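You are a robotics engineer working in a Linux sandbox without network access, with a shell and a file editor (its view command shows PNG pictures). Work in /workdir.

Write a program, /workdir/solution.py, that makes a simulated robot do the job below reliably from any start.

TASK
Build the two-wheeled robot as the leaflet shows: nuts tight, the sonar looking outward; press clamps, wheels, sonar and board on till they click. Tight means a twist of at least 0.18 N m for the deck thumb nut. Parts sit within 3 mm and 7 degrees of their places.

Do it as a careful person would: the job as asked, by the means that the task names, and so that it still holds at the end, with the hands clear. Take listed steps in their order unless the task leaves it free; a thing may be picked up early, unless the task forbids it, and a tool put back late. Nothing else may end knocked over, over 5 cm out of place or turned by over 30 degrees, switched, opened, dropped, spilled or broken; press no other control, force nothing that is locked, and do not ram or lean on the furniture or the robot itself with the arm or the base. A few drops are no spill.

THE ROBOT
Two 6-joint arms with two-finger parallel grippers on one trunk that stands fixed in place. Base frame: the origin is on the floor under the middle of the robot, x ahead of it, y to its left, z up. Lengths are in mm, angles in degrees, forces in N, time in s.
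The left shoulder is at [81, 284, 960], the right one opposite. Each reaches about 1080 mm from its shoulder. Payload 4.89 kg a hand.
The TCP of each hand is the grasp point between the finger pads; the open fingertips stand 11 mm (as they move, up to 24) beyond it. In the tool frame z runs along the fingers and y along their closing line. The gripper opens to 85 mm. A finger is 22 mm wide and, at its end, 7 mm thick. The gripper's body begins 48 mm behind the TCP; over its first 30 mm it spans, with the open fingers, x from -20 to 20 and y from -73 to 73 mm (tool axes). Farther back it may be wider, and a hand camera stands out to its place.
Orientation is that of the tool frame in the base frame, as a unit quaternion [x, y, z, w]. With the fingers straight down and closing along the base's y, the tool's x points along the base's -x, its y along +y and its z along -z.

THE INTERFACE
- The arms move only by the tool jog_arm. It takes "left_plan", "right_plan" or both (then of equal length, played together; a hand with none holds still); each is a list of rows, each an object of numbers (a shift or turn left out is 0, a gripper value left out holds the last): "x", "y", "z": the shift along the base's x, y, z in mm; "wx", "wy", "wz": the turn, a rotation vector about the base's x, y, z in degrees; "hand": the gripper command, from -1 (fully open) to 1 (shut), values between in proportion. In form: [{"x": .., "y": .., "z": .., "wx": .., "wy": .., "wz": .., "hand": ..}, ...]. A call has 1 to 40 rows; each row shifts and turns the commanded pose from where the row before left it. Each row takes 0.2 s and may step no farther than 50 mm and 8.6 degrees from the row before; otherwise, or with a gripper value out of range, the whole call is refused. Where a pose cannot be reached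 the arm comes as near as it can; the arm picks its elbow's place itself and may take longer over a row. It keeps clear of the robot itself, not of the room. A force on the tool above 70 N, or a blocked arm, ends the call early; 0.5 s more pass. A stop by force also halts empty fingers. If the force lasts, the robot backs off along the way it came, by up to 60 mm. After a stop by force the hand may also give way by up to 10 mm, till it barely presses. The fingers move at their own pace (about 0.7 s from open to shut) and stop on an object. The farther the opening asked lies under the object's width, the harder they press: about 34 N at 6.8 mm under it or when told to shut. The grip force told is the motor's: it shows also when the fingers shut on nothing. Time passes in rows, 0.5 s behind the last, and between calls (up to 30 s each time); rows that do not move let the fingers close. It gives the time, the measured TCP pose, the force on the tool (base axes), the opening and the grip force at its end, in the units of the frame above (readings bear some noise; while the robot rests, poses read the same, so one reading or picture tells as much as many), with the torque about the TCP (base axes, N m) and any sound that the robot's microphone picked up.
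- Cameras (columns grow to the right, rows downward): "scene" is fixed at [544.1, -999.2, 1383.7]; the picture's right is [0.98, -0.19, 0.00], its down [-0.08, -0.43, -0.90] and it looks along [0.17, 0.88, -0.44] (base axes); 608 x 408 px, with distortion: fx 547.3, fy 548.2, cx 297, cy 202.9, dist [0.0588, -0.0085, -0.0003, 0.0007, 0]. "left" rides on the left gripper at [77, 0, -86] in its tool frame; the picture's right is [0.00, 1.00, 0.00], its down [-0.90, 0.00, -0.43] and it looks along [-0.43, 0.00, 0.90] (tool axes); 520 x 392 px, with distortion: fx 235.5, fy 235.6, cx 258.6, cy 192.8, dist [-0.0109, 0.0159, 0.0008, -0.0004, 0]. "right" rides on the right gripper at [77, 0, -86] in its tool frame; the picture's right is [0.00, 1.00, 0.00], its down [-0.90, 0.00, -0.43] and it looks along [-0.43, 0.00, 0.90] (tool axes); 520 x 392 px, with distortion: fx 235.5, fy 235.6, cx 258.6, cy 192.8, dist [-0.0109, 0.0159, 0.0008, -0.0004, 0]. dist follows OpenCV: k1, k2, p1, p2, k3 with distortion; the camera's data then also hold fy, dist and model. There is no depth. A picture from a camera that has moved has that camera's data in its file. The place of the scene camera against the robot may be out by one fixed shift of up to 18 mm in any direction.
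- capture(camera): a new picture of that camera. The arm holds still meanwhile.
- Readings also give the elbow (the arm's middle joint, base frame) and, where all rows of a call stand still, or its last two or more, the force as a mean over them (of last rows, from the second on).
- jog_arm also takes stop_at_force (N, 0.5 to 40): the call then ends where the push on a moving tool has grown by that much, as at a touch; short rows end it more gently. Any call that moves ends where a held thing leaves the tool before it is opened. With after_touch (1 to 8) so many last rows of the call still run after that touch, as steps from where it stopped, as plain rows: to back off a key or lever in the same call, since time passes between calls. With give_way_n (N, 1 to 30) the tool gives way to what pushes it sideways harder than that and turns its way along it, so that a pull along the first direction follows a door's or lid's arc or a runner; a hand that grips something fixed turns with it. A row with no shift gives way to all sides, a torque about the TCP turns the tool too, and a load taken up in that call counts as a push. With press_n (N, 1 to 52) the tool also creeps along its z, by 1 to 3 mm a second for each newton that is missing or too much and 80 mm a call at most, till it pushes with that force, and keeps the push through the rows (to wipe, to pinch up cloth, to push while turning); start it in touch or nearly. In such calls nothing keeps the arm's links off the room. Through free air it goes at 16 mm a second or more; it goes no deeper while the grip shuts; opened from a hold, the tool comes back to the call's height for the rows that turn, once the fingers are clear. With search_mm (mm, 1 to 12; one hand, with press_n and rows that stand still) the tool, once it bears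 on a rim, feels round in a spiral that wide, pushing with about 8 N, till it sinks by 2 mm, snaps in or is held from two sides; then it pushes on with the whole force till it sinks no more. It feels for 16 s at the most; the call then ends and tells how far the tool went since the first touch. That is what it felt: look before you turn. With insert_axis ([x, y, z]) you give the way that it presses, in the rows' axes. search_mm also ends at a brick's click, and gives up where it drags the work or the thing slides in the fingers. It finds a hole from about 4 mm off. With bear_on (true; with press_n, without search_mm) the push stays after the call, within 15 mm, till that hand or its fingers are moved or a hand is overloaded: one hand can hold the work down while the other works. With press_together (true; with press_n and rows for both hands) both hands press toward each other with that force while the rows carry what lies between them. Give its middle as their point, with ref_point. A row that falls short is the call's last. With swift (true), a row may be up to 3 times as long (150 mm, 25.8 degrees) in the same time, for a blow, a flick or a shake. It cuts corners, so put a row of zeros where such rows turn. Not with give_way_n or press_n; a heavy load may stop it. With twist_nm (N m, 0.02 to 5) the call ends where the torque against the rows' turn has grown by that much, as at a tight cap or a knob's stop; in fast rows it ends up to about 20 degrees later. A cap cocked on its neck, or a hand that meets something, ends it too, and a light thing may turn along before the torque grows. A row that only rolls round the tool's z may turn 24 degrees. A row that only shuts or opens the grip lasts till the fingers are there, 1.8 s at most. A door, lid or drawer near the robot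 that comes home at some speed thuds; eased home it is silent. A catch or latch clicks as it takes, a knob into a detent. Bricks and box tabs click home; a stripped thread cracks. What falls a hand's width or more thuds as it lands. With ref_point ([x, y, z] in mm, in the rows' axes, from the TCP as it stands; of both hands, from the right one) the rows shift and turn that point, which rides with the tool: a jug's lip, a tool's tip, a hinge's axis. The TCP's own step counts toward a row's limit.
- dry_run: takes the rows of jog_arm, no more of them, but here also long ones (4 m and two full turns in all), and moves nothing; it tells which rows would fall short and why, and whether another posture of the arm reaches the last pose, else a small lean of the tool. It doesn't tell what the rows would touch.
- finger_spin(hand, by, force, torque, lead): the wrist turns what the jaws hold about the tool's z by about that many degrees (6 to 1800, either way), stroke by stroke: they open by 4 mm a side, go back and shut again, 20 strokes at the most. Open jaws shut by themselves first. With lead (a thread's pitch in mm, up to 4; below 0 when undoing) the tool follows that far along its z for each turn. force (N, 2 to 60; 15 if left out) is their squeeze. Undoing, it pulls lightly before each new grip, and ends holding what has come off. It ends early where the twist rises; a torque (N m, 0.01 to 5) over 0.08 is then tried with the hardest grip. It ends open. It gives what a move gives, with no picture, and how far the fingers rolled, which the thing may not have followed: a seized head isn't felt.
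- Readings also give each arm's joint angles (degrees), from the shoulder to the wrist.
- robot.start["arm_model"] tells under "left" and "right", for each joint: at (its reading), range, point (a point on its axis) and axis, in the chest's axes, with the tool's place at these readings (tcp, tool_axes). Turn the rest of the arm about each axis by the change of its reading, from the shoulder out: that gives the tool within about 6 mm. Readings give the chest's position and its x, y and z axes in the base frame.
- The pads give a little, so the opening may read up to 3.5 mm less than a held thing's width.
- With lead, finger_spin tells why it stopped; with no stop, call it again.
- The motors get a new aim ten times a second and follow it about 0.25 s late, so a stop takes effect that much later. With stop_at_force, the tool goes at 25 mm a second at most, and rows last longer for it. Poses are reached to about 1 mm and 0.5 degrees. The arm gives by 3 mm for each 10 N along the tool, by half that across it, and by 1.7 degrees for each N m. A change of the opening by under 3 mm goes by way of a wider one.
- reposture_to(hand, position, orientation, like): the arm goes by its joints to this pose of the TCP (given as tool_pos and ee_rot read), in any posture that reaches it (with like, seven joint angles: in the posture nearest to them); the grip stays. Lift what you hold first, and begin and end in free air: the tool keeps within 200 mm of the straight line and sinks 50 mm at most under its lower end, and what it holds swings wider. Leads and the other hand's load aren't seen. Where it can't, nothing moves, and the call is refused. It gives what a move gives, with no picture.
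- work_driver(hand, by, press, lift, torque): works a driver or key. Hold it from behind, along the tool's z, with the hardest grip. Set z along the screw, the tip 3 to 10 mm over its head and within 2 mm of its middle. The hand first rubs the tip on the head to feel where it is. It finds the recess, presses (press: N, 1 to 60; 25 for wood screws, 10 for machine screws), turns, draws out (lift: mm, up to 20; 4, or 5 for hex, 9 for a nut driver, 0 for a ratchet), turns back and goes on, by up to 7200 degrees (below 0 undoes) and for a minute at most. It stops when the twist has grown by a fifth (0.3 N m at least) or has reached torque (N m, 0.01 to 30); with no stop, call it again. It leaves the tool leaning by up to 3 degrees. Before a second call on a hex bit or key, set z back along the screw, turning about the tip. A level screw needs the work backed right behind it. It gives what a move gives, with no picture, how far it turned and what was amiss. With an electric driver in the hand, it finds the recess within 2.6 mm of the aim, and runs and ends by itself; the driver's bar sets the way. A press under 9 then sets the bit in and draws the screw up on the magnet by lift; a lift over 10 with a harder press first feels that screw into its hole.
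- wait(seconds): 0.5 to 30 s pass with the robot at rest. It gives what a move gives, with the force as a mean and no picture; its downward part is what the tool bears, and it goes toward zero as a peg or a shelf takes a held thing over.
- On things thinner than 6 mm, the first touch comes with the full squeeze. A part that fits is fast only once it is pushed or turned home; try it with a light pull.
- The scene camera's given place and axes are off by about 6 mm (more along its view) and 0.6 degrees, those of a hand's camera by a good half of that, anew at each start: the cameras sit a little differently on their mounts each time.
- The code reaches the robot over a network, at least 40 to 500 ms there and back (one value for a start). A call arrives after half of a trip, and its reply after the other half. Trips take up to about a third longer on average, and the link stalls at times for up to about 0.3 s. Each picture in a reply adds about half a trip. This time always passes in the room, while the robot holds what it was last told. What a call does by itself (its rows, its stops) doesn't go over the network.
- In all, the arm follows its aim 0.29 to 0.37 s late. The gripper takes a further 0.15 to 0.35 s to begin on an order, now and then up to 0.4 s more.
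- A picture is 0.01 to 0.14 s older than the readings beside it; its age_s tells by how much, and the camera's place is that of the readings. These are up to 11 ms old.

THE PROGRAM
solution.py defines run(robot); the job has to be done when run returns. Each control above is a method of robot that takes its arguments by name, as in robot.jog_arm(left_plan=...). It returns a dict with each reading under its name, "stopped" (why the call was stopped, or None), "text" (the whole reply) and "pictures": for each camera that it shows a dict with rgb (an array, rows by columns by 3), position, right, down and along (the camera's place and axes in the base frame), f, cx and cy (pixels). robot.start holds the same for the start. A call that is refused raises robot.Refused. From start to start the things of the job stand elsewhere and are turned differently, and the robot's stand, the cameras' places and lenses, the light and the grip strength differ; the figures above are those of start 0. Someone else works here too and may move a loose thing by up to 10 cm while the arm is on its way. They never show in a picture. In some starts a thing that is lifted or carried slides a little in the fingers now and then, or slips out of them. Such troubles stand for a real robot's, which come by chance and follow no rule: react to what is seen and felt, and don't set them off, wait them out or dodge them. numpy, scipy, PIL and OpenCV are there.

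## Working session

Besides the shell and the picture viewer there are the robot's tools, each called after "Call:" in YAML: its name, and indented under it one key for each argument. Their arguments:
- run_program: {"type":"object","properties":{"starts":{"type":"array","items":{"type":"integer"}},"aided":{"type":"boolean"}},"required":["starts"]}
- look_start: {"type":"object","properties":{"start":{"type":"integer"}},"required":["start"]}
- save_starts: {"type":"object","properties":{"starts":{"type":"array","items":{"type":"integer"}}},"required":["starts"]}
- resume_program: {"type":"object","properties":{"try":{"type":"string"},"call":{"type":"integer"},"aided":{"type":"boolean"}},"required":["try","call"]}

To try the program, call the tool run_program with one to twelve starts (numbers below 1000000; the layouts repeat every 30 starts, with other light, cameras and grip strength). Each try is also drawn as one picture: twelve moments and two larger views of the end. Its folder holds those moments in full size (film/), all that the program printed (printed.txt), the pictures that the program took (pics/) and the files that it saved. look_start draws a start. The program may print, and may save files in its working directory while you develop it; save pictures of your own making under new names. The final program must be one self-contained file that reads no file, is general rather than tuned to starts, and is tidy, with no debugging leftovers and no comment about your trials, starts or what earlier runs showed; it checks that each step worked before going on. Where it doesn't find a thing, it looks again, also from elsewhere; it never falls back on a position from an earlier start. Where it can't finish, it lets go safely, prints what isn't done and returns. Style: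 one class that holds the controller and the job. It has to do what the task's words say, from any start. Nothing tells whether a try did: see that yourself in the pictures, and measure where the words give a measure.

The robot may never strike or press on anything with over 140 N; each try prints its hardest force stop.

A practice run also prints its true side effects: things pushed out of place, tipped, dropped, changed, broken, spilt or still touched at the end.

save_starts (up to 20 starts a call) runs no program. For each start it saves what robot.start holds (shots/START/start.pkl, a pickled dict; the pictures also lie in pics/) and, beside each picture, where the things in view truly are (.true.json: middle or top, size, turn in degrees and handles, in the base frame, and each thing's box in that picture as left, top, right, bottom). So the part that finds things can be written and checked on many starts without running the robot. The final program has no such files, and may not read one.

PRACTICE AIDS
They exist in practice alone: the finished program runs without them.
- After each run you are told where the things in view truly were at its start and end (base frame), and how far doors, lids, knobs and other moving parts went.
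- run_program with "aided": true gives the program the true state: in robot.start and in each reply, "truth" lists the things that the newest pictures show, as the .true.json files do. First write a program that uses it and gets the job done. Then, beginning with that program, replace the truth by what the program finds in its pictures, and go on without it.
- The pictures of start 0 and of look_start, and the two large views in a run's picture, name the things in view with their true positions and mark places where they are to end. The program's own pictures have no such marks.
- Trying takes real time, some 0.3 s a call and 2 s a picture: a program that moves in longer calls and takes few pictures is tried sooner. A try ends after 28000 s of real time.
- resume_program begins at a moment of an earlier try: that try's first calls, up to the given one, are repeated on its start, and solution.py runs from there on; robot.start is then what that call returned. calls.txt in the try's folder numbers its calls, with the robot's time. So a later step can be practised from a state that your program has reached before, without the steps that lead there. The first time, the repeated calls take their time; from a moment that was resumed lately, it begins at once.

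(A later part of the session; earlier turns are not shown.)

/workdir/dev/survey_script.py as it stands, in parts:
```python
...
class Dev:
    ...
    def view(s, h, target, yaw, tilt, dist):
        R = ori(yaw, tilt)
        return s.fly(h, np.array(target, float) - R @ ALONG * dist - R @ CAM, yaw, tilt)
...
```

View /tmp/a.png

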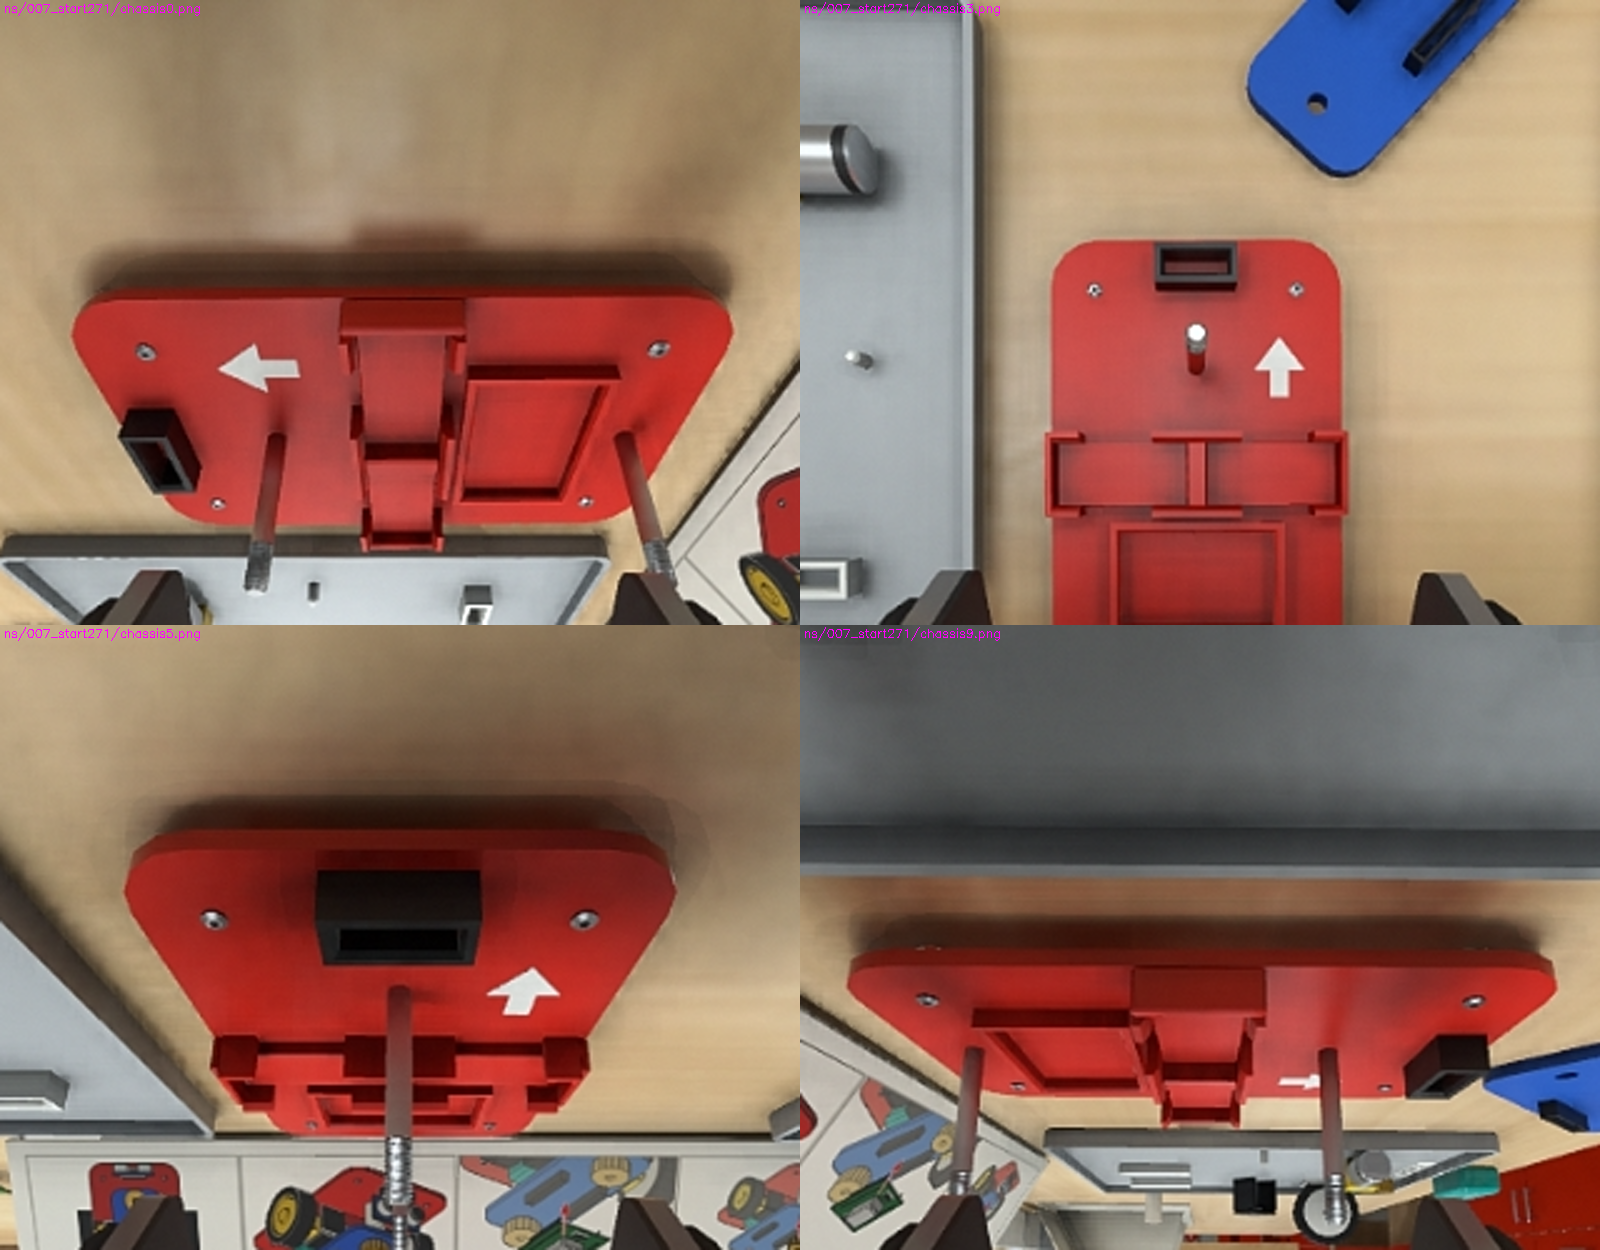

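```bash
mkdir -p /workdir/src; cd /workdir; cat > src/a_geo.py <<'E'
"""Builds the two-wheeled robot of the leaflet.

Every part is a small solid model. The models are fitted to the edges in the hand cameras'
pictures, and they serve to plan grips and paths that touch nothing else.
Lengths are in mm and angles in degrees. Poses are 4 x 4 matrices in the table's frame,
which has the base's x and y, and z = 0 on the table top.
"""
import functools
import itertools
from types import SimpleNamespace as Record

import cv2
import numpy as np
from scipy.spatial import ConvexHull
from scipy.spatial.transform import Rotation

EX, EY, EZ = np.eye(3)
TABLE_HEIGHT = 740.0
TRAY_FLOOR = 4.0


# ---------------------------------------------------------------- poses

def unit(v):
    return v / np.maximum(np.linalg.norm(v, axis=-1, keepdims=True), 1e-9)


def pose(place=(0, 0, 0), axes=np.eye(3)):
    T = np.eye(4)
    T[:3, :3], T[:3, 3] = axes, place
    return T


def shift(x=0.0, y=0.0, z=0.0):
    return pose((x, y, z))


def turn(axis, angle=1.0):
    return pose(axes=cv2.Rodrigues(np.radians(angle) * np.asarray(axis, float))[0])


def twist(v):
    """A shift (first three numbers) and a rotation vector (last three) as a pose."""
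    return pose(v[:3]) @ turn(v[3:])


def inverse(T):
    return pose(-T[:3, 3] @ T[:3, :3], T[:3, :3].T)


def moved(T, points):
    return points @ T[:3, :3].T + T[:3, 3]


def rotation_vector(R):
    return np.degrees(Rotation.from_matrix(R[:3, :3]).as_rotvec())


def distance(A, B):
    return np.linalg.norm(A[:3, 3] - B[:3, 3])


def angle_between(a, b):
    return np.degrees(np.arccos(np.clip(a @ b, -1, 1)))


def heading(T):
    return np.degrees(np.arctan2(T[1, 0], T[0, 0]))


def swing(a, b):
    """The shortest rotation that takes the direction a to b."""
    return turn(unit(np.cross(a, b)), angle_between(a, b))


# ---------------------------------------------------------------- solid models

def rectangle(x, y, radius):
    arc = np.radians(np.linspace(0, 90, 6))
    corner = np.c_[x - radius + radius * np.cos(arc), y - radius + radius * np.sin(arc)]
    return np.vstack([corner, corner[::-1] * (-1, 1), -corner, corner[::-1] * (1, -1)])


def circle(radius, a=0.0, b=0.0):
    arc = np.linspace(0, 2 * np.pi, 12 if radius < 4 else 24, endpoint=False)
    return np.c_[a + radius * np.cos(arc), b + radius * np.sin(arc)]


def ring(outline, level, axis=2):
    return np.roll(np.c_[outline, np.full(len(outline), level)], (axis + 1) % 3, axis=1)


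def prism(outline, low, high, axis=2):
    return np.vstack([ring(outline, low, axis), ring(outline, high, axis)])


def box(xs, ys, zs):
    return np.array(list(itertools.product(xs, ys, zs)), float)


def both(size, middle=0.0):
    return middle - size, middle + size


def model(solids, lines=(), step=1.5):
    """A model from convex solids (corners, colour) and closed lines drawn on them (corners, normal)."""
    planes, edges, spots, colours = [], [], [], []

    def add_edge(a, b, left, right, drawn):
        count = max(1, round(np.linalg.norm(b - a) / step))
        sharp = drawn or left @ right < 0.8
        edges.extend(np.r_[a + (b - a) * (i + 0.5) / count, unit(b - a), left, right, sharp] for i in range(count))

    chance = np.random.default_rng(0)
    for corners, colour in solids:
        hull = ConvexHull(corners)
        normals = hull.equations[:, :3]
        planes.append(np.unique(hull.equations.round(4), axis=0))
        for i, (triangle, neighbours) in enumerate(zip(hull.simplices, hull.neighbors)):
            for k, j in enumerate(neighbours):
                if j > i and normals[i] @ normals[j] < 0.9999:
                    add_edge(*corners[np.delete(triangle, k)], normals[i], normals[j], False)
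            a, b, c = corners[triangle]
            count = chance.poisson(np.linalg.norm(np.cross(b - a, c - a)) / (10 * step ** 2)) if colour else 0
            spots.extend(np.r_[mix @ corners[triangle], normals[i]] for mix in chance.dirichlet((1, 1, 1), count))
            colours += [colour] * count
    for line, normal in lines:
        for a, b in zip(line, np.roll(line, -1, axis=0)):
            add_edge(a, b, normal, normal, True)
    edges, spots = np.array(edges), np.reshape(spots, (-1, 6))
    corners = np.vstack([corners for corners, _ in solids])
    middle = (corners.min(0) + corners.max(0)) / 2
    return Record(solids=solids, corners=corners, middle=middle, radius=np.linalg.norm(corners - middle, axis=1).max(),
                  planes=np.vstack(planes).astype(np.float32), first=np.cumsum([0] + [len(p) for p in planes[:-1]]),
                  points=edges[:, :3], tangents=edges[:, 3:6], left=edges[:, 6:9], right=edges[:, 9:12],
                  sharp=edges[:, 12] > 0, spots=spots[:, :3], normals=spots[:, 3:], colours=np.array(colours))


def outside_by(shape, points):
    """How far each point lies outside the model, at least; negative within it."""
    height = shape.planes[:, :3] @ points.T.astype(np.float32) + shape.planes[:, 3:]
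    return np.maximum.reduceat(height, shape.first).min(0)


def hides(shape, points, eye):
    """Which of the points the model hides from the eye."""
    height = shape.planes[:, :3] @ points.T.astype(np.float32) + shape.planes[:, 3:] + np.float32(0.05)
    rate = (shape.planes[:, :3] @ eye + shape.planes[:, 3]).astype(np.float32)[:, None] - height
    cut = -height / np.where(abs(rate) < 1e-6, np.float32(1e-6), rate)
    enter = np.maximum.reduceat(np.where(rate < -1e-6, cut, 0), shape.first)
    leave = np.minimum.reduceat(np.where(rate < -1e-6, 1, cut), shape.first)
    return (np.maximum(enter, 0) < np.minimum(leave, 1)).any(0)


def chassis_model():
    """x points to the front, where the sonar's socket is."""
    solids = [(prism(rectangle(79, 49, 16.3), 8, 12), 'red'), (box(both(6.35, 68.2), both(13.35), (12, 22)), 'black'),
              (box(both(11), both(46.5), (12, 16)), 'red'), (box(both(11), both(2.8), (16, 22)), 'red')]
    solids += [(prism(circle(2.8, x), 12, 60), None) for x in STUDS]
    for s in (-1, 1):
        solids += [(box(both(13.5), (46.5 * s, 49 * s), (12, 22)), 'red'), (box((11 * s, 13.5 * s), both(14.2), (12, 24)), 'red'),
                   (box(both(18.4, -35), (25.9 * s, 28.4 * s), (12, 16)), 'red'),
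                   (box((15.9 * s - 35, 18.4 * s - 35), both(28.4), (12, 16)), 'red')]
        solids += [(box((11 * q, 13.5 * q), (37.8 * s, 46.5 * s), (12, 24)), 'red') for q in (-1, 1)]
        solids += [(box(both(4, 63.5 * q), both(4, 35 * s), (0, 8)), None) for q in (-1, 1)]
    arrow = np.array([[0, 0], [-11, 8], [-11, 3], [-20, 3], [-20, -3], [-11, -3], [-11, -8]]) + (46.2, -28)
    mouth = rectangle(3.5, 10.5, 0.1)[::6] + (68.2, 0)
    return model(solids, [(ring(arrow, 12), EZ), (ring(mouth, 22), EZ)], 2.5)


def tray_model(side):
    """The left (1) or the right (-1) tray with its holders."""
    solids = [(box(both(125), both(110), (0, TRAY_FLOOR)), 'grey'), (prism(circle(2.8, 0, -70 * side), 4, 14), None),
              (box(both(18, -65), both(11, 70 * side), (4, 9)), None)]
    for s in (-1, 1):
        solids += [(box((122 * s, 125 * s), both(110), (4, 14)), 'grey'), (box(both(125), (107 * s, 110 * s), (4, 14)), 'grey')]
    if side > 0:
        solids += [(box((48, 98), both(3, y), (4, 13)), None) for y in (55, -15)]
    else:
        solids.append((box(both(6.5, 75), both(14, 55), (4, 14)), None))
    return model(solids, step=4)


def leaflet_model():
    """The origin is the middle of the sheet's lower edge; x points to the back."""
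    return model([(prism(np.array([[0, 0], [265, 153], [0, 200]]), -210, 210, 1), 'paper')], step=8)


def bevelled_block(x, y, z, bevel):
    return np.vstack([box(both(x - a), both(y - b), both(z - c)) for a, b, c in bevel * (1 - np.eye(3))])


STUDS = (36.0, -64.0)
MODELS = {
    'chassis': chassis_model(),
    'left tray': tray_model(1),
    'right tray': tray_model(-1),
    'leaflet': leaflet_model(),
    'battery': model([(bevelled_block(15, 25, 10, 1.5), 'teal')]),
    'motor': model([(box(both(10), (-1.6, 14.2), both(10)), 'yellow'), (prism(circle(10), -28.5, -1.6, 1), None),
                    (prism(circle(3.3), 14.2, 18.6, 1), None), (prism(circle(2), 18.6, 28.5, 1), None)]),
    'clamp': model([(box(both(14.1), both(11), (11.3, 14.3)), 'black')]
                   + [(box((11.2 * s, 14.1 * s), both(11), (-14.3, 11.3)), 'black') for s in (-1, 1)]),
    'wheel': model([(prism(circle(25.8), -8, 8, 1), 'black'), (prism(circle(19), 7, 8.1, 1), 'yellow'),
                    (prism(circle(19), -8.1, -7, 1), 'grey')]),
    'sonar': model([(box((-2.8, -0.3), both(23), both(11.5)), 'blue'), (box(both(2.8), both(10), (-23.5, -11.5)), 'black')]
                   + [(prism(circle(7.8, 12.7 * s), -0.3, 11.2, 0), None) for s in (-1, 1)]),
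    'pillar': model([(prism(circle(8), -16, 16), 'white')], [(ring(circle(3.3), 16 * s), EZ * s) for s in (-1, 1)]),
    'deck': model([(prism(rectangle(64, 27, 12.4), 0, 5), 'blue')]
                  + [(box(both(20.3), both(3.25, 16 * s), (5, 12)), 'black') for s in (-1, 1)],
                  [(ring(circle(3.55, x), z), normal) for x in (-50, 50) for z, normal in ((5, EZ), (0, -EZ))], 2),
    'nut': model([(prism(circle(12.8), -7, 7), 'brass')], [(ring(circle(3.3), 7 * s), EZ * s) for s in (-1, 1)]),
    'board': model([(box(both(25), both(21), (8.3, 9.9)), 'green'), (box(both(12), both(9), (9.9, 18.8)), None)]
                   + [(box(both(17), both(1.2, 16 * s), (0, 8.3)), None) for s in (-1, 1)]),
}


def tip_length(width):
    """How far the fingertips stand beyond the TCP at an opening."""
    return np.sqrt(57.5 ** 2 - (width / 2 - 5.7) ** 2) - 33


@functools.lru_cache(maxsize=None)
def hand_model(width, whole):
    """The gripper in the tool frame; if whole, with its body and camera."""
    inner, tip = width / 2, tip_length(width)
    solids = [box(both(20), both(38), (-80, -48))]
    for s in (-1, 1):
        links = np.array([[inner + 1, tip - 36], [inner + 15, tip - 34], [inner + 30, tip - 42], [min(inner, 8), -52],
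                          [63 + width / 8, -62 - width / 4], [30, -98]]) * (s, 1)
        solids += [box(both(11), (inner * s, (inner + 6.5) * s), (tip - 37.5, tip)),
                   box(both(7.5), ((inner + 6.5) * s, (inner + 12.5) * s), (tip - 45, tip - 7)), prism(links, -19, 19, 0)]
    if whole:
        solids += [prism(circle(40), -150, -80), prism(circle(50), -300, -150), box((-56, 0), both(30), (-118, -79)),
                   box((0, 98), both(30), (-116, -81))]
    return model([(corners, None) for corners in solids], step=30)
E
cat > src/b_vis.py <<'E'


# ---------------------------------------------------------------- pictures

def make_view(picture, hand, tool, width):
    """A picture with its lens data; the camera's pose is filled in by the caller."""
    rgb = np.asarray(picture['rgb'], np.float32) / 255
    left, _, right = np.linalg.svd(np.c_[picture['right'], picture['down'], picture['along']])
    lens = np.array([[picture['f'], 0, picture['cx']], [0, picture.get('fy', picture['f']), picture['cy']], [0, 0, 1]])
    return Record(hand=hand, rgb=rgb, lab=cv2.GaussianBlur(cv2.cvtColor(rgb, cv2.COLOR_RGB2Lab), (0, 0), 0.6), lens=lens,
                  distortion=np.array(picture.get('dist', np.zeros(5)), float), told=pose(picture['position'], left @ right),
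                  told_tool=tool, fingers=hand_model(round(width), False), camera=None, tool=None, masks=None)


def project(view, points):
    q = (points - view.camera[:3, 3]) @ view.camera[:3, :3]
    x, y = np.clip(q[:, :2] / np.maximum(q[:, 2:], 1), -2, 2).T
    k1, k2, p1, p2, _ = view.distortion
    r = x * x + y * y
    gain = 1 + k1 * r + k2 * r * r
    bent = np.c_[x * gain + 2 * p1 * x * y + p2 * (r + 2 * x * x), y * gain + p1 * (r + 2 * y * y) + 2 * p2 * x * y]
    return bent * view.lens.diagonal()[:2] + view.lens[:2, 2]


def back_project(view, pixels, height):
    """Where the rays through the pixels meet the level plane at a height."""
    flat = cv2.undistortPoints(np.asarray(pixels, float).reshape(-1, 1, 2), view.lens, view.distortion).reshape(-1, 2)
    rays, eye = np.c_[flat, np.ones(len(flat))] @ view.camera[:3, :3].T, view.camera[:3, 3]
    return eye + rays * (height - eye[2]) / np.minimum(rays[:, 2:], -0.05)


def in_sight(view, points, blockers=()):
    """Which points lie in the picture and are hidden neither by the fingers nor by a blocker (model, pose)."""
    pixels, eye = project(view, points), view.camera[:3, 3]
    seen = ((pixels > 3) & (pixels < np.array(view.lab.shape[1::-1]) - 4)).all(1)
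    for shape, T in [(view.fingers, view.tool), *blockers]:
        way, to = points - eye, moved(T, shape.middle) - eye
        along = np.clip(way @ to / (way * way).sum(1), 0, 1)
        near = seen & (np.linalg.norm(along[:, None] * way - to, axis=1) < shape.radius)
        if near.any():
            back = inverse(T)
            seen[near] = ~hides(shape, moved(back, points[near]), moved(back, eye))
    return seen


def visible_edges(view, shape, T, blockers):
    """The model's edge points that show in the picture, and which of them lie on an outline."""
    sight = moved(inverse(T), view.camera[:3, 3]) - shape.points
    left, right = (sight * shape.left).sum(1) > 0, (sight * shape.right).sum(1) > 0
    which = np.flatnonzero((left != right) | (shape.sharp & left & right))
    which = which[in_sight(view, moved(T, shape.points[which]), [(shape, T), *blockers])]
    return which, (left != right)[which]


def match_edges(view, shape, T, which, reach):
    """Seeks the picture's edge across each model edge, within about the reach (pixels).

    Gives the points, the pixels per mm of their motion across the edge, the offsets found and the edges' strengths.
    """
    points = moved(T, shape.points[which])
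    pixels = project(view, points)
    slopes = np.stack([project(view, points + 0.1 * axis) - pixels for axis in (EX, EY, EZ)], 2) / 0.1
    along = unit(np.einsum('nij,nj->ni', slopes, shape.tangents[which] @ T[:3, :3].T))
    across = along[:, ::-1] * (1, -1)
    offsets = np.arange(-np.ceil(2.5 * reach + 1), np.ceil(2.5 * reach + 1) + 0.1, 0.5)
    line = pixels[:, None] + offsets[:, None] * across[:, None]
    profile = sum(cv2.remap(view.lab, (line + k * along[:, None]).astype(np.float32), None, cv2.INTER_CUBIC,
                            borderMode=cv2.BORDER_REPLICATE) for k in (-1, 0, 1)) / 3
    change = np.linalg.norm(profile[:, 2:] - profile[:, :-2], axis=2)
    before, peak, after = change[:, :-2], change[:, 1:-1], change[:, 2:]
    merit = peak * (peak > before) * (peak >= after) * np.exp(-0.5 * (offsets[2:-2] / reach) ** 2)
    best = np.arange(len(which)), merit.argmax(1)
    bend = np.minimum(before[best] - 2 * peak[best] + after[best], -1e-6)
    found = offsets[2:-2][best[1]] + np.clip(0.25 * (before[best] - after[best]) / bend, -0.5, 0.5)
    return points, np.einsum('ni,nij->nj', across, slopes), found, peak[best] * (merit[best] > 0)


def motion_rows(points, slopes, frame):
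    """Pixels of edge motion for each mm and degree that the points shift and turn in a frame."""
    return np.c_[slopes @ frame[:3, :3], np.radians(np.cross(points - frame[:3, 3], slopes)) @ frame[:3, :3]]


def robust_step(rows, offsets, strengths, reach, values, spread):
    """The change of the values that best explains the offsets; the values are expected within the spread of zero."""
    step, prior = np.zeros(len(values)), 1 / np.asarray(spread, float) ** 2
    for _ in range(5):
        weights = np.minimum(strengths / 10, 1) ** 2 / (1 + ((offsets - rows @ step) / (0.4 * reach)) ** 2) / reach ** 2
        step = np.linalg.solve(rows.T @ (rows * weights[:, None]) + np.diag(prior), rows.T @ (weights * offsets) - prior * values)
    return step


def fit(shape, T, views, spread, blockers=(), reaches=(3, 2, 1.5, 1, 1), axes=np.eye(3)):
    """Moves a model onto the edges in the views. The spread tells how free it is along and about the axes."""
    frame, values, start = pose(moved(T, shape.middle), axes), np.zeros(6), T
    for i, reach in enumerate(reaches):
        if i % 3 == 0:
            shown = [(view, visible_edges(view, shape, T, blockers)[0]) for view in views]
        found = [match_edges(view, shape, T, which, reach) for view, which in shown if len(which)]
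        if not found:
            break
        points, slopes, offsets, strengths = map(np.concatenate, zip(*found))
        rows = motion_rows(points, slopes, frame @ pose(values[:3]))
        values = values + robust_step(rows, offsets, strengths, reach, values, spread)
        T = frame @ twist(values) @ inverse(frame) @ start
    return T
E
cat > dev/lib.py <<'E'
import sys,json,glob,pickle,time
exec(''.join(open(f).read() for f in sorted(glob.glob('/workdir/src/[a-c]_*.py'))))
def load(f,width=85,mount=np.zeros(6),bias=np.zeros(3)):
    c=json.load(open(f+'.json')); c['rgb']=cv2.imread(f+'.png')[:,:,::-1]
    v=make_view(c,c.get('hand') or 'right',pose(c['tcp'],np.array(c['R'])),c.get('width',width)); v.c=c; v.name=f
    place(v,mount,bias); return v
def place(v,mount,bias):
    S=pose(bias-EZ*TABLE_HEIGHT); v.camera=S@v.told@twist(mount); v.tool=S@v.told_tool
def overlay(v,items,sc=3,crop=None,fingers=False,block=()):
    im=cv2.resize((v.rgb[:,:,::-1]*255).astype(np.uint8),None,fx=sc,fy=sc,interpolation=cv2.INTER_CUBIC); U=[]
    for k,(sh,T) in enumerate(items):
        i,sil=visible_edges(v,sh,T,[b for j,b in enumerate(items) if j!=k]+list(block)); uv=project(v,moved(T,sh.points[i])); U.append(project(v,moved(T,sh.middle[None])))
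        for p,q in zip((uv+.5)*sc-.5,sil): cv2.circle(im,(int(round(p[0])),int(round(p[1]))),1 if sc>1.5 else 0,(0,255,0) if q else (255,255,0),-1)
    if fingers:
        for V,_ in v.fingers.solids:
            cv2.polylines(im,[cv2.convexHull(((project(v,moved(v.tool,V))+.5)*sc).astype(np.int32))],True,(255,0,255),1)
    if crop:
        c=U[0][0]; im=cv2.getRectSubPix(im,(int(crop[0]*sc),int(crop[1]*sc)),(int(c[0]*sc),int(c[1]*sc)))
    return im
def grid(ims,cols):
    ims=list(ims)+[np.zeros_like(ims[0])]*(-len(ims)%cols)
    return np.vstack([np.hstack(ims[i:i+cols]) for i in range(0,len(ims),cols)])
def show(T): return T[:3,3].round(2).tolist(),Rotation.from_matrix(T[:3,:3]).as_euler('xyz',degrees=True).round(1).tolist()
E
cat > /tmp/t.py <<'E'
exec(open('/workdir/dev/lib.py').read())
cal,O=pickle.load(open('dev/meas.pkl','rb'))
print(cal)
T0={k:shift(z=-740)@T for k,(T,p) in O.items()}
init={'chassis':T0['chassis'],'deck':T0['deck'],'nut':T0['nut']@shift(z=7),'pillar':T0['pillar']@shift(z=16),'board':T0['board']@turn(EZ,90),
'clamp':T0['clamp']@shift(z=14.3)@turn(EZ,90),'wheel':T0['wheel']@shift(z=26)@turn(EZ,90),'motor':T0['motor']@shift(z=10)@turn(EZ,-90),'sonar':T0['sonar']@shift(-1.5,0,11.2)@turn(EZ,180)@turn(EY,90)}
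ims=[]
for k,T in init.items():
    V=[load(f[:-4],mount=cal) for f in sorted(glob.glob(f'runs/007_start271/{k}*.png'))]
    t=time.time(); T1=fit(MODELS[k],T,V,[5,5,3,5,5,10]); print(k,show(T),show(T1),round(time.time()-t,2),len(MODELS[k].points),len(MODELS[k].spots))
    ims+=[overlay(V[i],[(MODELS[k],T1)],3,(130,100)) for i in (0,len(V)-2)]
V=[load(f[:-4],mount=cal) for f in sorted(glob.glob(f'runs/007_start271/battery*.png'))]
print([t for t in V[0].c['truth'] if 'batt' in t['name']],[t for t in V[-1].c['truth'] if 'batt' in t['name']])
cv2.imwrite('/tmp/a.png',grid(ims[2:],4))
ims=[overlay(load(f,w),[],1.5,fingers=True) for f,w in (('runs/010_start1026/p03l',50),('runs/010_start1026/p09l',20),('runs/010_start1026/p01l',85),('runs/010_start1026/p11l',30))]
cv2.imwrite('/tmp/b.png',grid(ims,2))
E
python /tmp/t.py
```

```text
[-0.31780953  2.68612573  2.1307965   0.06171256 -0.22129764 -0.16120601]
chassis ([729.43, -118.35, -0.0], [-0.0, 0.0, -179.6]) ([729.38, -118.36, -0.35], [-0.0, 0.1, -179.6]) 0.48 2210 1515
deck ([562.89, -43.02, -0.0], [-0.0, 0.0, 137.6]) ([562.91, -42.98, -0.3], [-0.3, 0.1, 137.5]) 0.14 660 863
nut ([739.38, -436.73, 7.0], [-0.0, 0.0, 0.0]) ([739.35, -436.78, 7.04], [-0.3, 0.1, -1.4]) 0.03 336 203
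pillar ([588.27, -460.24, 16.0], [-0.0, 0.0, -0.0]) ([588.29, -460.24, 15.84], [0.0, -0.0, -1.3]) 0.03 576 176
board ([923.88, -386.41, -0.0], [-0.0, -0.0, 83.5]) ([923.99, -386.33, -0.91], [-0.6, -0.5, 83.6]) 0.05 632 383
clamp ([700.33, -374.43, 18.3], [-0.0, 0.0, -139.7]) ([700.31, -374.41, 17.46], [-0.5, 0.3, -139.9]) 0.12 416 393
wheel ([625.31, -374.5, 30.0], [-0.0, 0.0, 179.9]) ([625.31, -374.51, 29.67], [-0.0, 1.6, 179.9]) 0.08 792 1059
motor ([625.3, -257.2, 14.0], [-0.0, 0.0, 179.7]) ([625.39, -257.2, 13.15], [-0.9, 1.2, 179.8]) 0.09 844 200
sonar ([526.96, -317.38, 11.2], [-179.8, 90.0, 0.0]) ([528.4, -317.39, 10.73], [174.5, 89.9, -5.7]) 0.11 772 304
[{'name': 'battery pack', 'centre': [538.0, 223.0, 750.0], 'size': [50.0, 30.0, 20.0], 'yaw': 88.0, 'tilt': 0, 'foot_top_z': [740.0, 760.0]}] [{'name': 'battery pack', 'centre': [538.0, 223.0, 750.0], 'size': [50.0, 30.0, 20.0], 'yaw': 88.0, 'tilt': 0, 'foot_top_z': [740.0, 760.0]}]<sys>:0: UserWarning: Gimbal lock detected. Setting third angle to zero since it is not possible to uniquely determine all angles.
```

View /tmp/a.png

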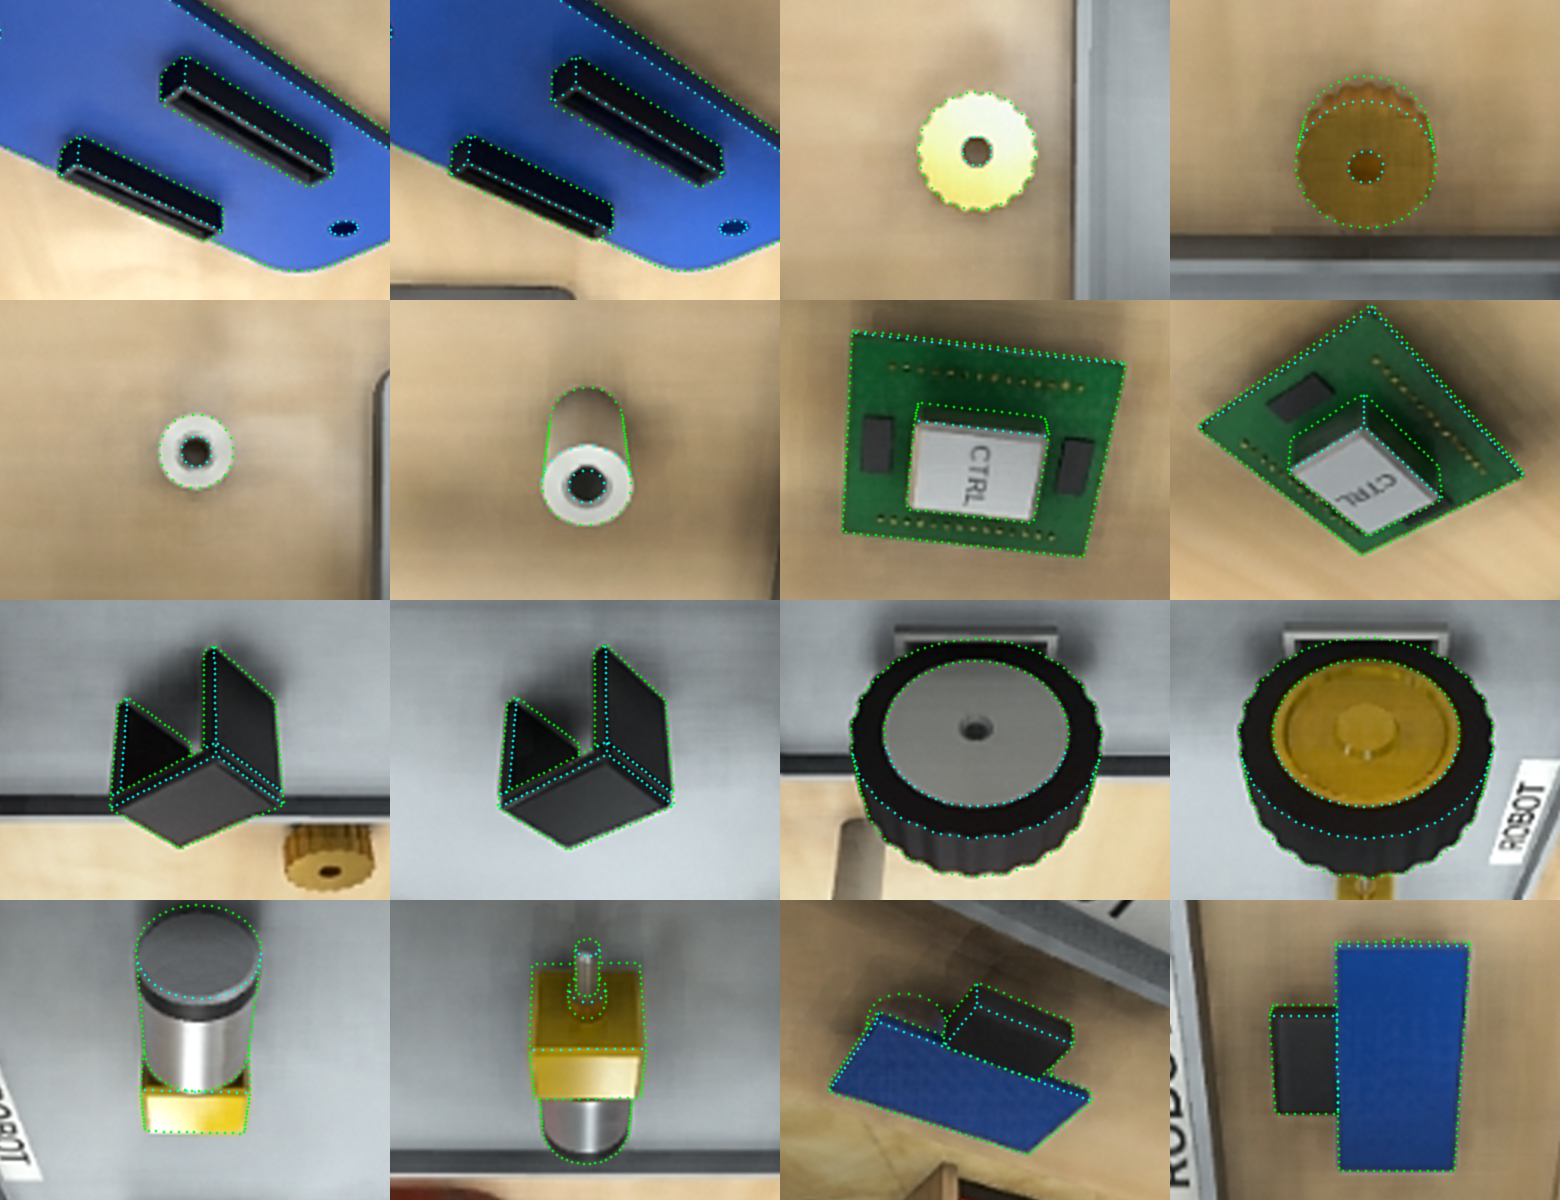

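View /tmp/b.png

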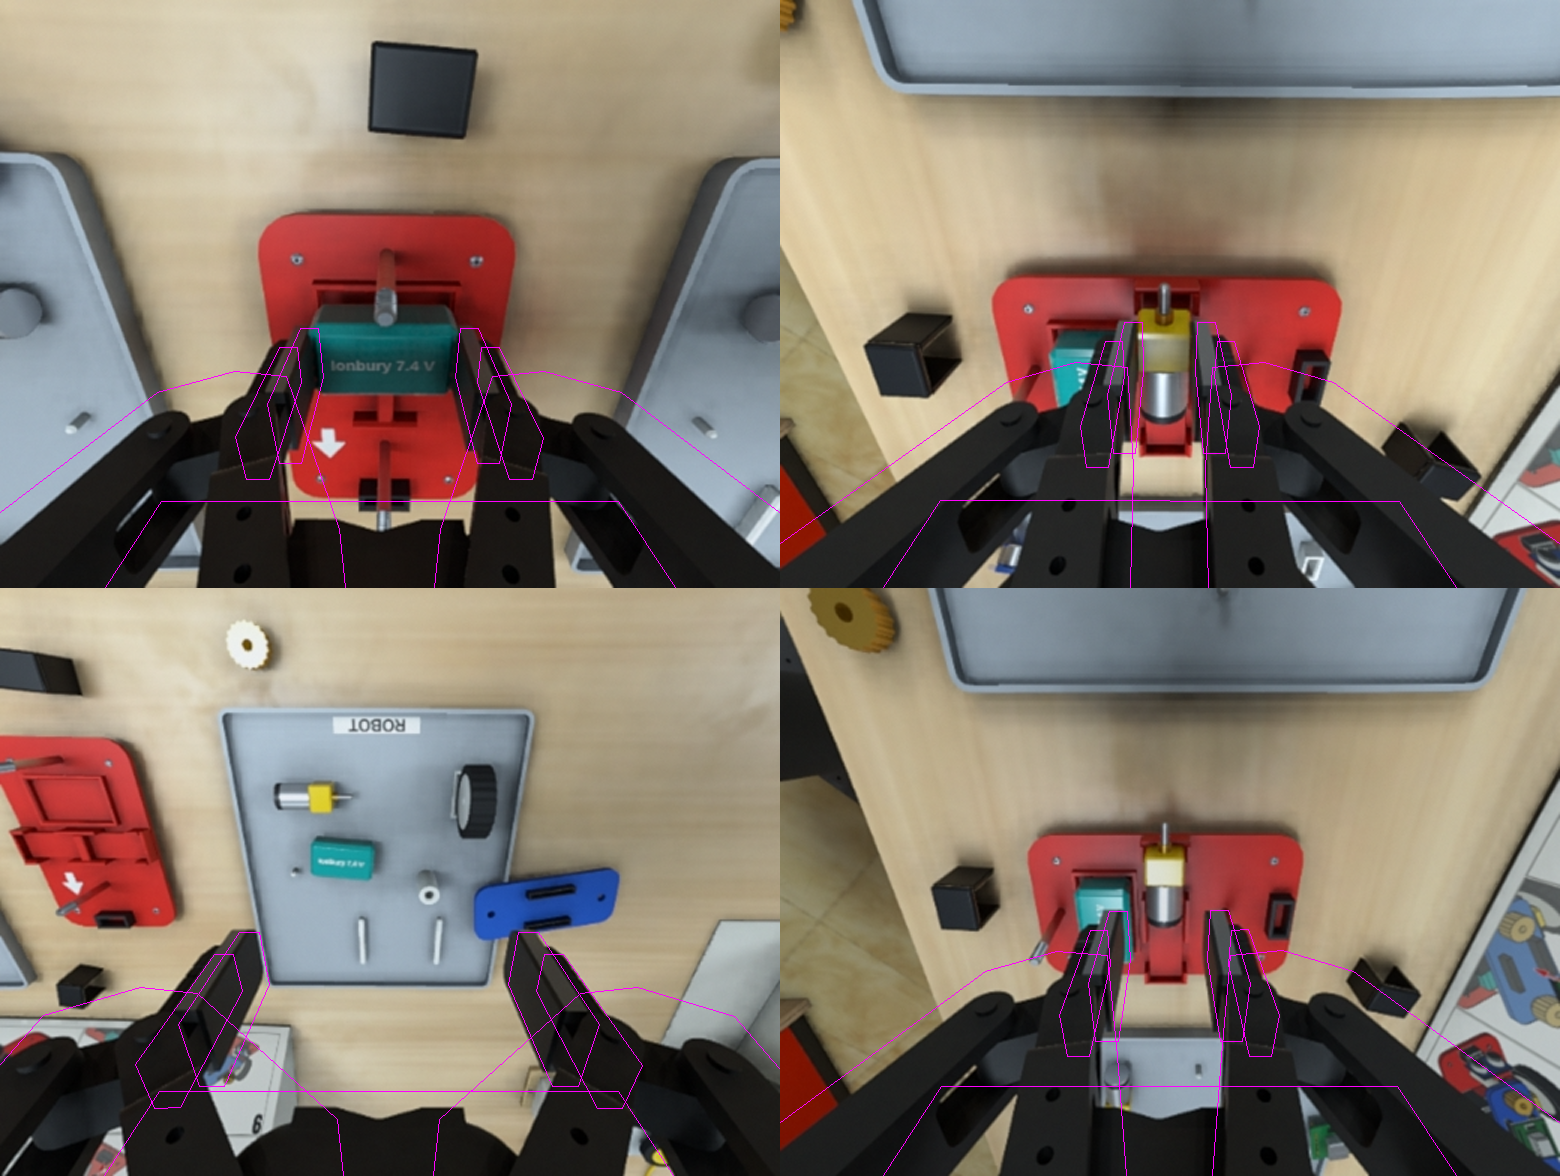

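```bash
cd /workdir; cat >> src/b_vis.py <<'E'


def aim(view, errors):
    """Sets a view's camera and tool, given its hand's errors: six of the camera's mount, three of the arm's readings."""
    to_table = pose(errors[6:] - TABLE_HEIGHT * EZ)
    view.camera, view.tool = to_table @ view.told @ twist(errors[:6]), to_table @ view.told_tool


def calibrate(views, errors, shape, T):
    """Finds both hands' errors (2 x 9) and the pose of one flat-standing thing from pictures of it."""
    spread = np.r_[np.tile([3, 3, 3, 0.4, 0.4, 0.4, 0.5, 0.5, 1], 2), 9, 9, 1e-3, 1e-3, 1e-3, 9]
    for reach in (4, 4, 3, 3, 2, 2, 1.5, 1, 1):
        found = []
        for view in views:
            side = HANDS.index(view.hand)
            aim(view, errors[side])
            which = visible_edges(view, shape, T, [])[0]
            if len(which):
                points, slopes, offsets, strengths = match_edges(view, shape, T, which, reach)
                rows = np.zeros((len(which), 24))
                rows[:, 9 * side:9 * side + 9] = -np.c_[motion_rows(points, slopes, view.camera), slopes]
                rows[:, 18:] = motion_rows(points, slopes, T)
                found.append((rows, offsets, strengths))
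        step = robust_step(*map(np.concatenate, zip(*found)), reach, np.r_[errors.ravel(), np.zeros(6)], spread)
        errors, T = errors + step[:18].reshape(2, 9), T @ twist(step[18:])
    return errors, T
E
sed -i "s/^TRAY_FLOOR = 4.0/TRAY_FLOOR = 4.0\nHANDS = ('left', 'right')/" src/a_geo.py
cat >> dev/lib.py <<'E'
KIND={'chassis':'chassis','motor':'motor','pillar':'pillar','pack':'battery','deck':'deck','clamp':'clamp','wheel':'wheel','nut':'nut','board':'board','head':'sonar','tray':'tray','leaflet':'leaflet'}
def truths(views):
    th={}
    for v in views:
        for t in v.c.get('truth',[]):
            k=KIND.get(t['name'].split()[-1]); 
            if k: th[(k,tuple(t['centre']))]=t
    return [(k,t) for (k,_),t in th.items()]
def survey(run):
    V=[]
    for f in sorted(glob.glob(f'{run}/[sc][lr]*.png')):
        v=load(f[:-4]); v.hand='left' if f.split('/')[-1][1]=='l' else 'right'; v.survey=f.split('/')[-1][0]=='s'; V.append(v)
    return V
def from_truth(k,t):
    c=np.array(t['centre'])-[0,0,740]; y=t['yaw']
    if k=='tray': k='left tray' if 'first' in t['name'] else 'right tray'; return k,shift(*c[:2])@turn(EZ,y+90)
    R={'chassis':turn(EZ,y-90),'deck':turn(EZ,y+90),'board':turn(EZ,y+90),'clamp':turn(EZ,y+90),'battery':turn(EZ,y+90),'sonar':turn(EZ,y-90)@turn(EY,90),'leaflet':turn(EZ,y+90)}.get(k,np.eye(4))
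    return k,pose(c)@R@pose(-MODELS[k].middle)
E
cat > /tmp/t.py <<'E'
exec(open('/workdir/dev/lib.py').read())
import collections
out={}; D=collections.defaultdict(list)
for run in sorted(glob.glob('runs/009_start*')):
    V=survey(run); th=truths(V); T=[from_truth(k,t)[1] for k,t in th if k=='chassis'][0]
    t0=time.time(); E,T1=calibrate(V,np.zeros((2,9)),MODELS['chassis'],T); print(run,E.round(1).tolist(),(T1-T)[:2,3].round(1),round(time.time()-t0,1)); out[run]=E
    for v in V: aim(v,E[HANDS.index(v.hand)])
    S=[v for v in V if v.survey]; ty=[t['centre'][1] for k,t in th if k=='chassis'][0]
    items=[]
    for k,t in th:
        k,T=from_truth(k,t)
        if k=='leaflet': print('  leaflet',t['centre'],t['yaw'],t['size']); T=shift(*t['centre'][:2])@turn(EZ,t['yaw']+90)@shift(-100)
        if k in('motor','wheel') and t['centre'][1]<ty: T=T@turn(EZ,180)
        items.append((k,T))
    for v in S:
        for j,(k,T) in enumerate(items):
            sh=MODELS[k]; P=moved(T,sh.spots); ok=((v.camera[:3,3]-P)*(sh.normals@T[:3,:3].T)).sum(1)>0
            ok[ok]=in_sight(v,P[ok],[(MODELS[a],b) for a,b in items])
            uv=project(v,P[ok]).round().astype(int)
            for c in set(sh.colours[ok]):
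                m=sh.colours[ok]==c
                if m.sum()>15: D[k+' '+c].append((run[-2:],v.hand,v.rgb[uv[m,1],uv[m,0]]))
        px=v.rgb[100:220].reshape(-1,3); w=px[(px[:,0]>px[:,2]*1.15)&(px[:,1]>px[:,0]*.7)]; D['wood'].append((run[-2:],v.hand,w[::50]))
pickle.dump(out,open('dev/cal009.pkl','wb')); pickle.dump(dict(D),open('/tmp/col.pkl','wb'))
im=np.full((1000,1600,3),255,np.uint8)
for j,(k,L) in enumerate(sorted(D.items())):
    x0,y0=j%5*320,j//5*250
    for r,h,px in L:
        px=px[np.random.permutation(len(px))[:40]]; l=np.log(px+.04)
        for p,q in zip(l,px): cv2.circle(im,(int(x0+160+70*(p[0]-p[1])),int(y0+125-70*(p[2]-p[1]))),1,(q[::-1]*230).tolist(),-1)
    cv2.line(im,(x0,y0+125),(x0+320,y0+125),0);cv2.line(im,(x0+160,y0),(x0+160,y0+250),0); cv2.putText(im,k,(x0+5,y0+15),0,.5,0)
    A=np.vstack([np.median(p,0) for _,_,p in L]); print(k,np.percentile(A.max(1),[0,10,50,90,100]).round(2),'r-g',np.percentile(np.log((A[:,0]+.04)/(A[:,1]+.04)),[0,10,50,90,100]).round(2),'b-g',np.percentile(np.log((A[:,2]+.04)/(A[:,1]+.04)),[0,10,50,90,100]).round(2))
cv2.imwrite('/tmp/a.png',im)
E
python /tmp/t.py
```

```text
runs/009_start1020 [[-1.7, -2.3, -2.8, -0.4, -0.2, -0.0, -0.5, -0.3, 0.3], [-0.4, 1.1, -0.8, -0.1, -0.1, 0.1, 0.5, 0.3, 1.2]] [-0.2  0.1] 1.6
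runs/009_start1021 [[0.4, -1.1, 7.3, 0.3, 0.1, -0.2, -0.4, -0.3, 0.1], [-0.1, 1.4, -0.8, -0.5, 0.2, 0.0, 0.4, 0.3, 0.5]] [ 0.1 -0.2] 1.5
  leaflet [931.0, -90.0, 873.0] -89.0 [420.0, 193.0, 265.0]
runs/009_start1022 [[2.9, -4.6, 0.9, 0.1, 0.3, 0.2, 0.2, 0.6, 0.8], [-0.6, -1.5, -7.4, -0.2, 0.1, -0.2, -0.2, -0.6, 1.4]] [-0.3 -0.2] 1.6
  leaflet [903.0, -10.0, 873.0] -88.0 [420.0, 193.0, 265.0]
runs/009_start1023 [[6.8, -1.5, -5.4, 0.3, -0.2, 0.1, -0.6, 0.3, 0.5], [-4.0, 4.4, 3.5, -0.5, -0.1, -0.2, 0.6, -0.3, 0.9]] [0.1 0.5] 1.9
runs/009_start1024 [[-2.2, 1.4, -9.1, 0.0, -0.3, -0.0, -0.4, -0.3, 0.4], [2.3, 2.0, -5.6, -0.6, 0.4, -0.1, 0.4, 0.3, 0.9]] [-0.6  0. ] 1.8
  leaflet [923.0, -162.0, 873.0] -89.0 [420.0, 193.0, 265.0]
runs/009_start1025 [[0.9, -2.7, 7.6, 0.1, -0.1, -0.0, 0.5, -0.5, 0.0], [4.2, 1.7, 2.8, -0.3, 0.1, 0.2, -0.5, 0.5, 0.3]] [ 0.5 -0.2] 1.6
runs/009_start1026 [[1.5, 2.5, -2.0, 0.1, 0.1, -0.2, 0.5, 0.1, 0.2], [2.8, 3.0, 3.4, -0.2, -0.1, -0.0, -0.5, -0.1, 0.5]] [-0.3  0. ] 1.7
  leaflet [960.0, -166.0, 873.0] -93.0 [420.0, 193.0, 265.0]
runs/009_start1027 [[-3.6, 1.4, 5.0, -0.0, -0.2, -0.1, -0.2, -0.3, -0.1], [-3.0, 3.1, 3.1, -0.0, -0.1, 0.1, 0.2, 0.3, 1.2]] [0.5 0.2] 1.4
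  leaflet [966.0, -18.0, 873.0] -92.0 [420.0, 193.0, 265.0]
runs/009_start1028 [[-0.8, -2.2, -2.6, -0.4, -0.2, -0.0, 0.3, 0.3, -0.0], [0.3, 1.4, 0.8, -0.3, -0.3, 0.5, -0.3, -0.3, 1.1]] [0.4 0.1] 1.3
  leaflet [906.0, 48.0, 873.0] -89.0 [420.0, 193.0, 265.0]
runs/009_start1029 [[0.0, 2.5, -0.7, 0.1, 0.6, -0.1, 0.6, 0.3, 0.3], [2.3, 1.1, -3.8, -0.2, -0.2, 0.1, -0.6, -0.3, 1.2]] [0.1 0.2] 1.6
  leaflet [1016.0, -132.0, 873.0] -93.0 [420.0, 193.0, 265.0]
battery teal [0.36 0.48 0.61 0.76 0.78] r-g [-1.38 -1.22 -0.92 -0.57 -0.28] b-g [-0.21 -0.15 -0.07  0.05  0.07]
board green [0.25 0.35 0.44 0.53 0.59] r-g [-0.88 -0.76 -0.63 -0.44 -0.01] b-g [-0.57 -0.54 -0.46 -0.37 -0.05]
chassis black [0.16 0.19 0.3  0.39 0.42] r-g [0.35 0.48 0.72 1.   1.14] b-g [-0.3  -0.2  -0.1   0.03  0.04]
chassis red [0.49 0.66 0.81 0.94 0.99] r-g [0.77 1.02 1.25 1.35 1.41] b-g [-0.27 -0.21 -0.15 -0.07  0.04]
clamp black [0.11 0.16 0.22 0.31 0.46] r-g [-0.14 -0.06  0.02  0.17  0.33] b-g [-0.28 -0.17 -0.02  0.08  0.11]
deck black [0.09 0.16 0.22 0.4  0.46] r-g [-0.55 -0.37 -0.25 -0.12 -0.08] b-g [0.17 0.25 0.41 0.51 0.62]
deck blue [0.49 0.58 0.74 0.92 1.  ] r-g [-0.78 -0.69 -0.59 -0.42 -0.33] b-g [0.42 0.54 0.6  0.67 0.7 ]
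leaflet paper [0.54 0.66 0.79 0.92 0.97] r-g [-0.07 -0.01  0.05  0.11  0.19] b-g [-0.19 -0.17 -0.08 -0.01  0.09]
left tray grey [0.5  0.57 0.71 0.89 0.94] r-g [-0.12 -0.09 -0.03  0.    0.05] b-g [-0.09 -0.03  0.01  0.07  0.11]
motor yellow [0.38 0.45 0.57 0.8  0.92] r-g [-0.07  0.    0.09  0.15  0.21] b-g [-1.11 -0.93 -0.72 -0.35 -0.05]
nut brass [0.34 0.48 0.63 0.91 1.  ] r-g [-0.02  0.05  0.18  0.25  0.33] b-g [-0.87 -0.79 -0.67 -0.37 -0.07]
pillar white [0.42 0.51 0.64 0.79 0.88] r-g [-0.09 -0.03  0.06  0.11  0.13] b-g [-0.2  -0.17 -0.13 -0.03  0.05]
right tray grey [0.5  0.61 0.76 0.91 1.  ] r-g [-0.13 -0.08 -0.02  0.01  0.06] b-g [-0.05 -0.03  0.01  0.04  0.09]
sonar black [0.19 0.19 0.25 0.33 0.41] r-g [-0.14 -0.07 -0.02  0.06  0.15] b-g [-0.04 -0.01  0.04  0.11  0.16]
sonar blue [0.47 0.57 0.7  0.83 0.85] r-g [-0.77 -0.68 -0.51 -0.37 -0.3 ] b-g [0.47 0.51 0.57 0.63 0.69]
wheel black [0.09 0.12 0.17 0.23 0.31] r-g [-0.12 -0.07  0.    0.05  0.12] b-g [-0.29 -0.14 -0.02  0.05  0.08]
wheel grey [0.43 0.47 0.6  0.78 0.88] r-g [-0.09 -0.06 -0.01  0.03  0.04] b-g [-0.09 -0.07 -0.03  0.01  0.04]
wheel yellow [0.2  0.35 0.5  0.63 0.73] r-g [-0.04  0.03  0.13  0.2   0.24] b-g [-1.31 -1.08 -0.71 -0.11 -0.04]
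wood [0.51 0.65 0.82 0.98 1.  ] r-g [0.04 0.07 0.12 0.17 0.2 ] b-g [-0.38 -0.29 -0.24 -0.18 -0.16]
```

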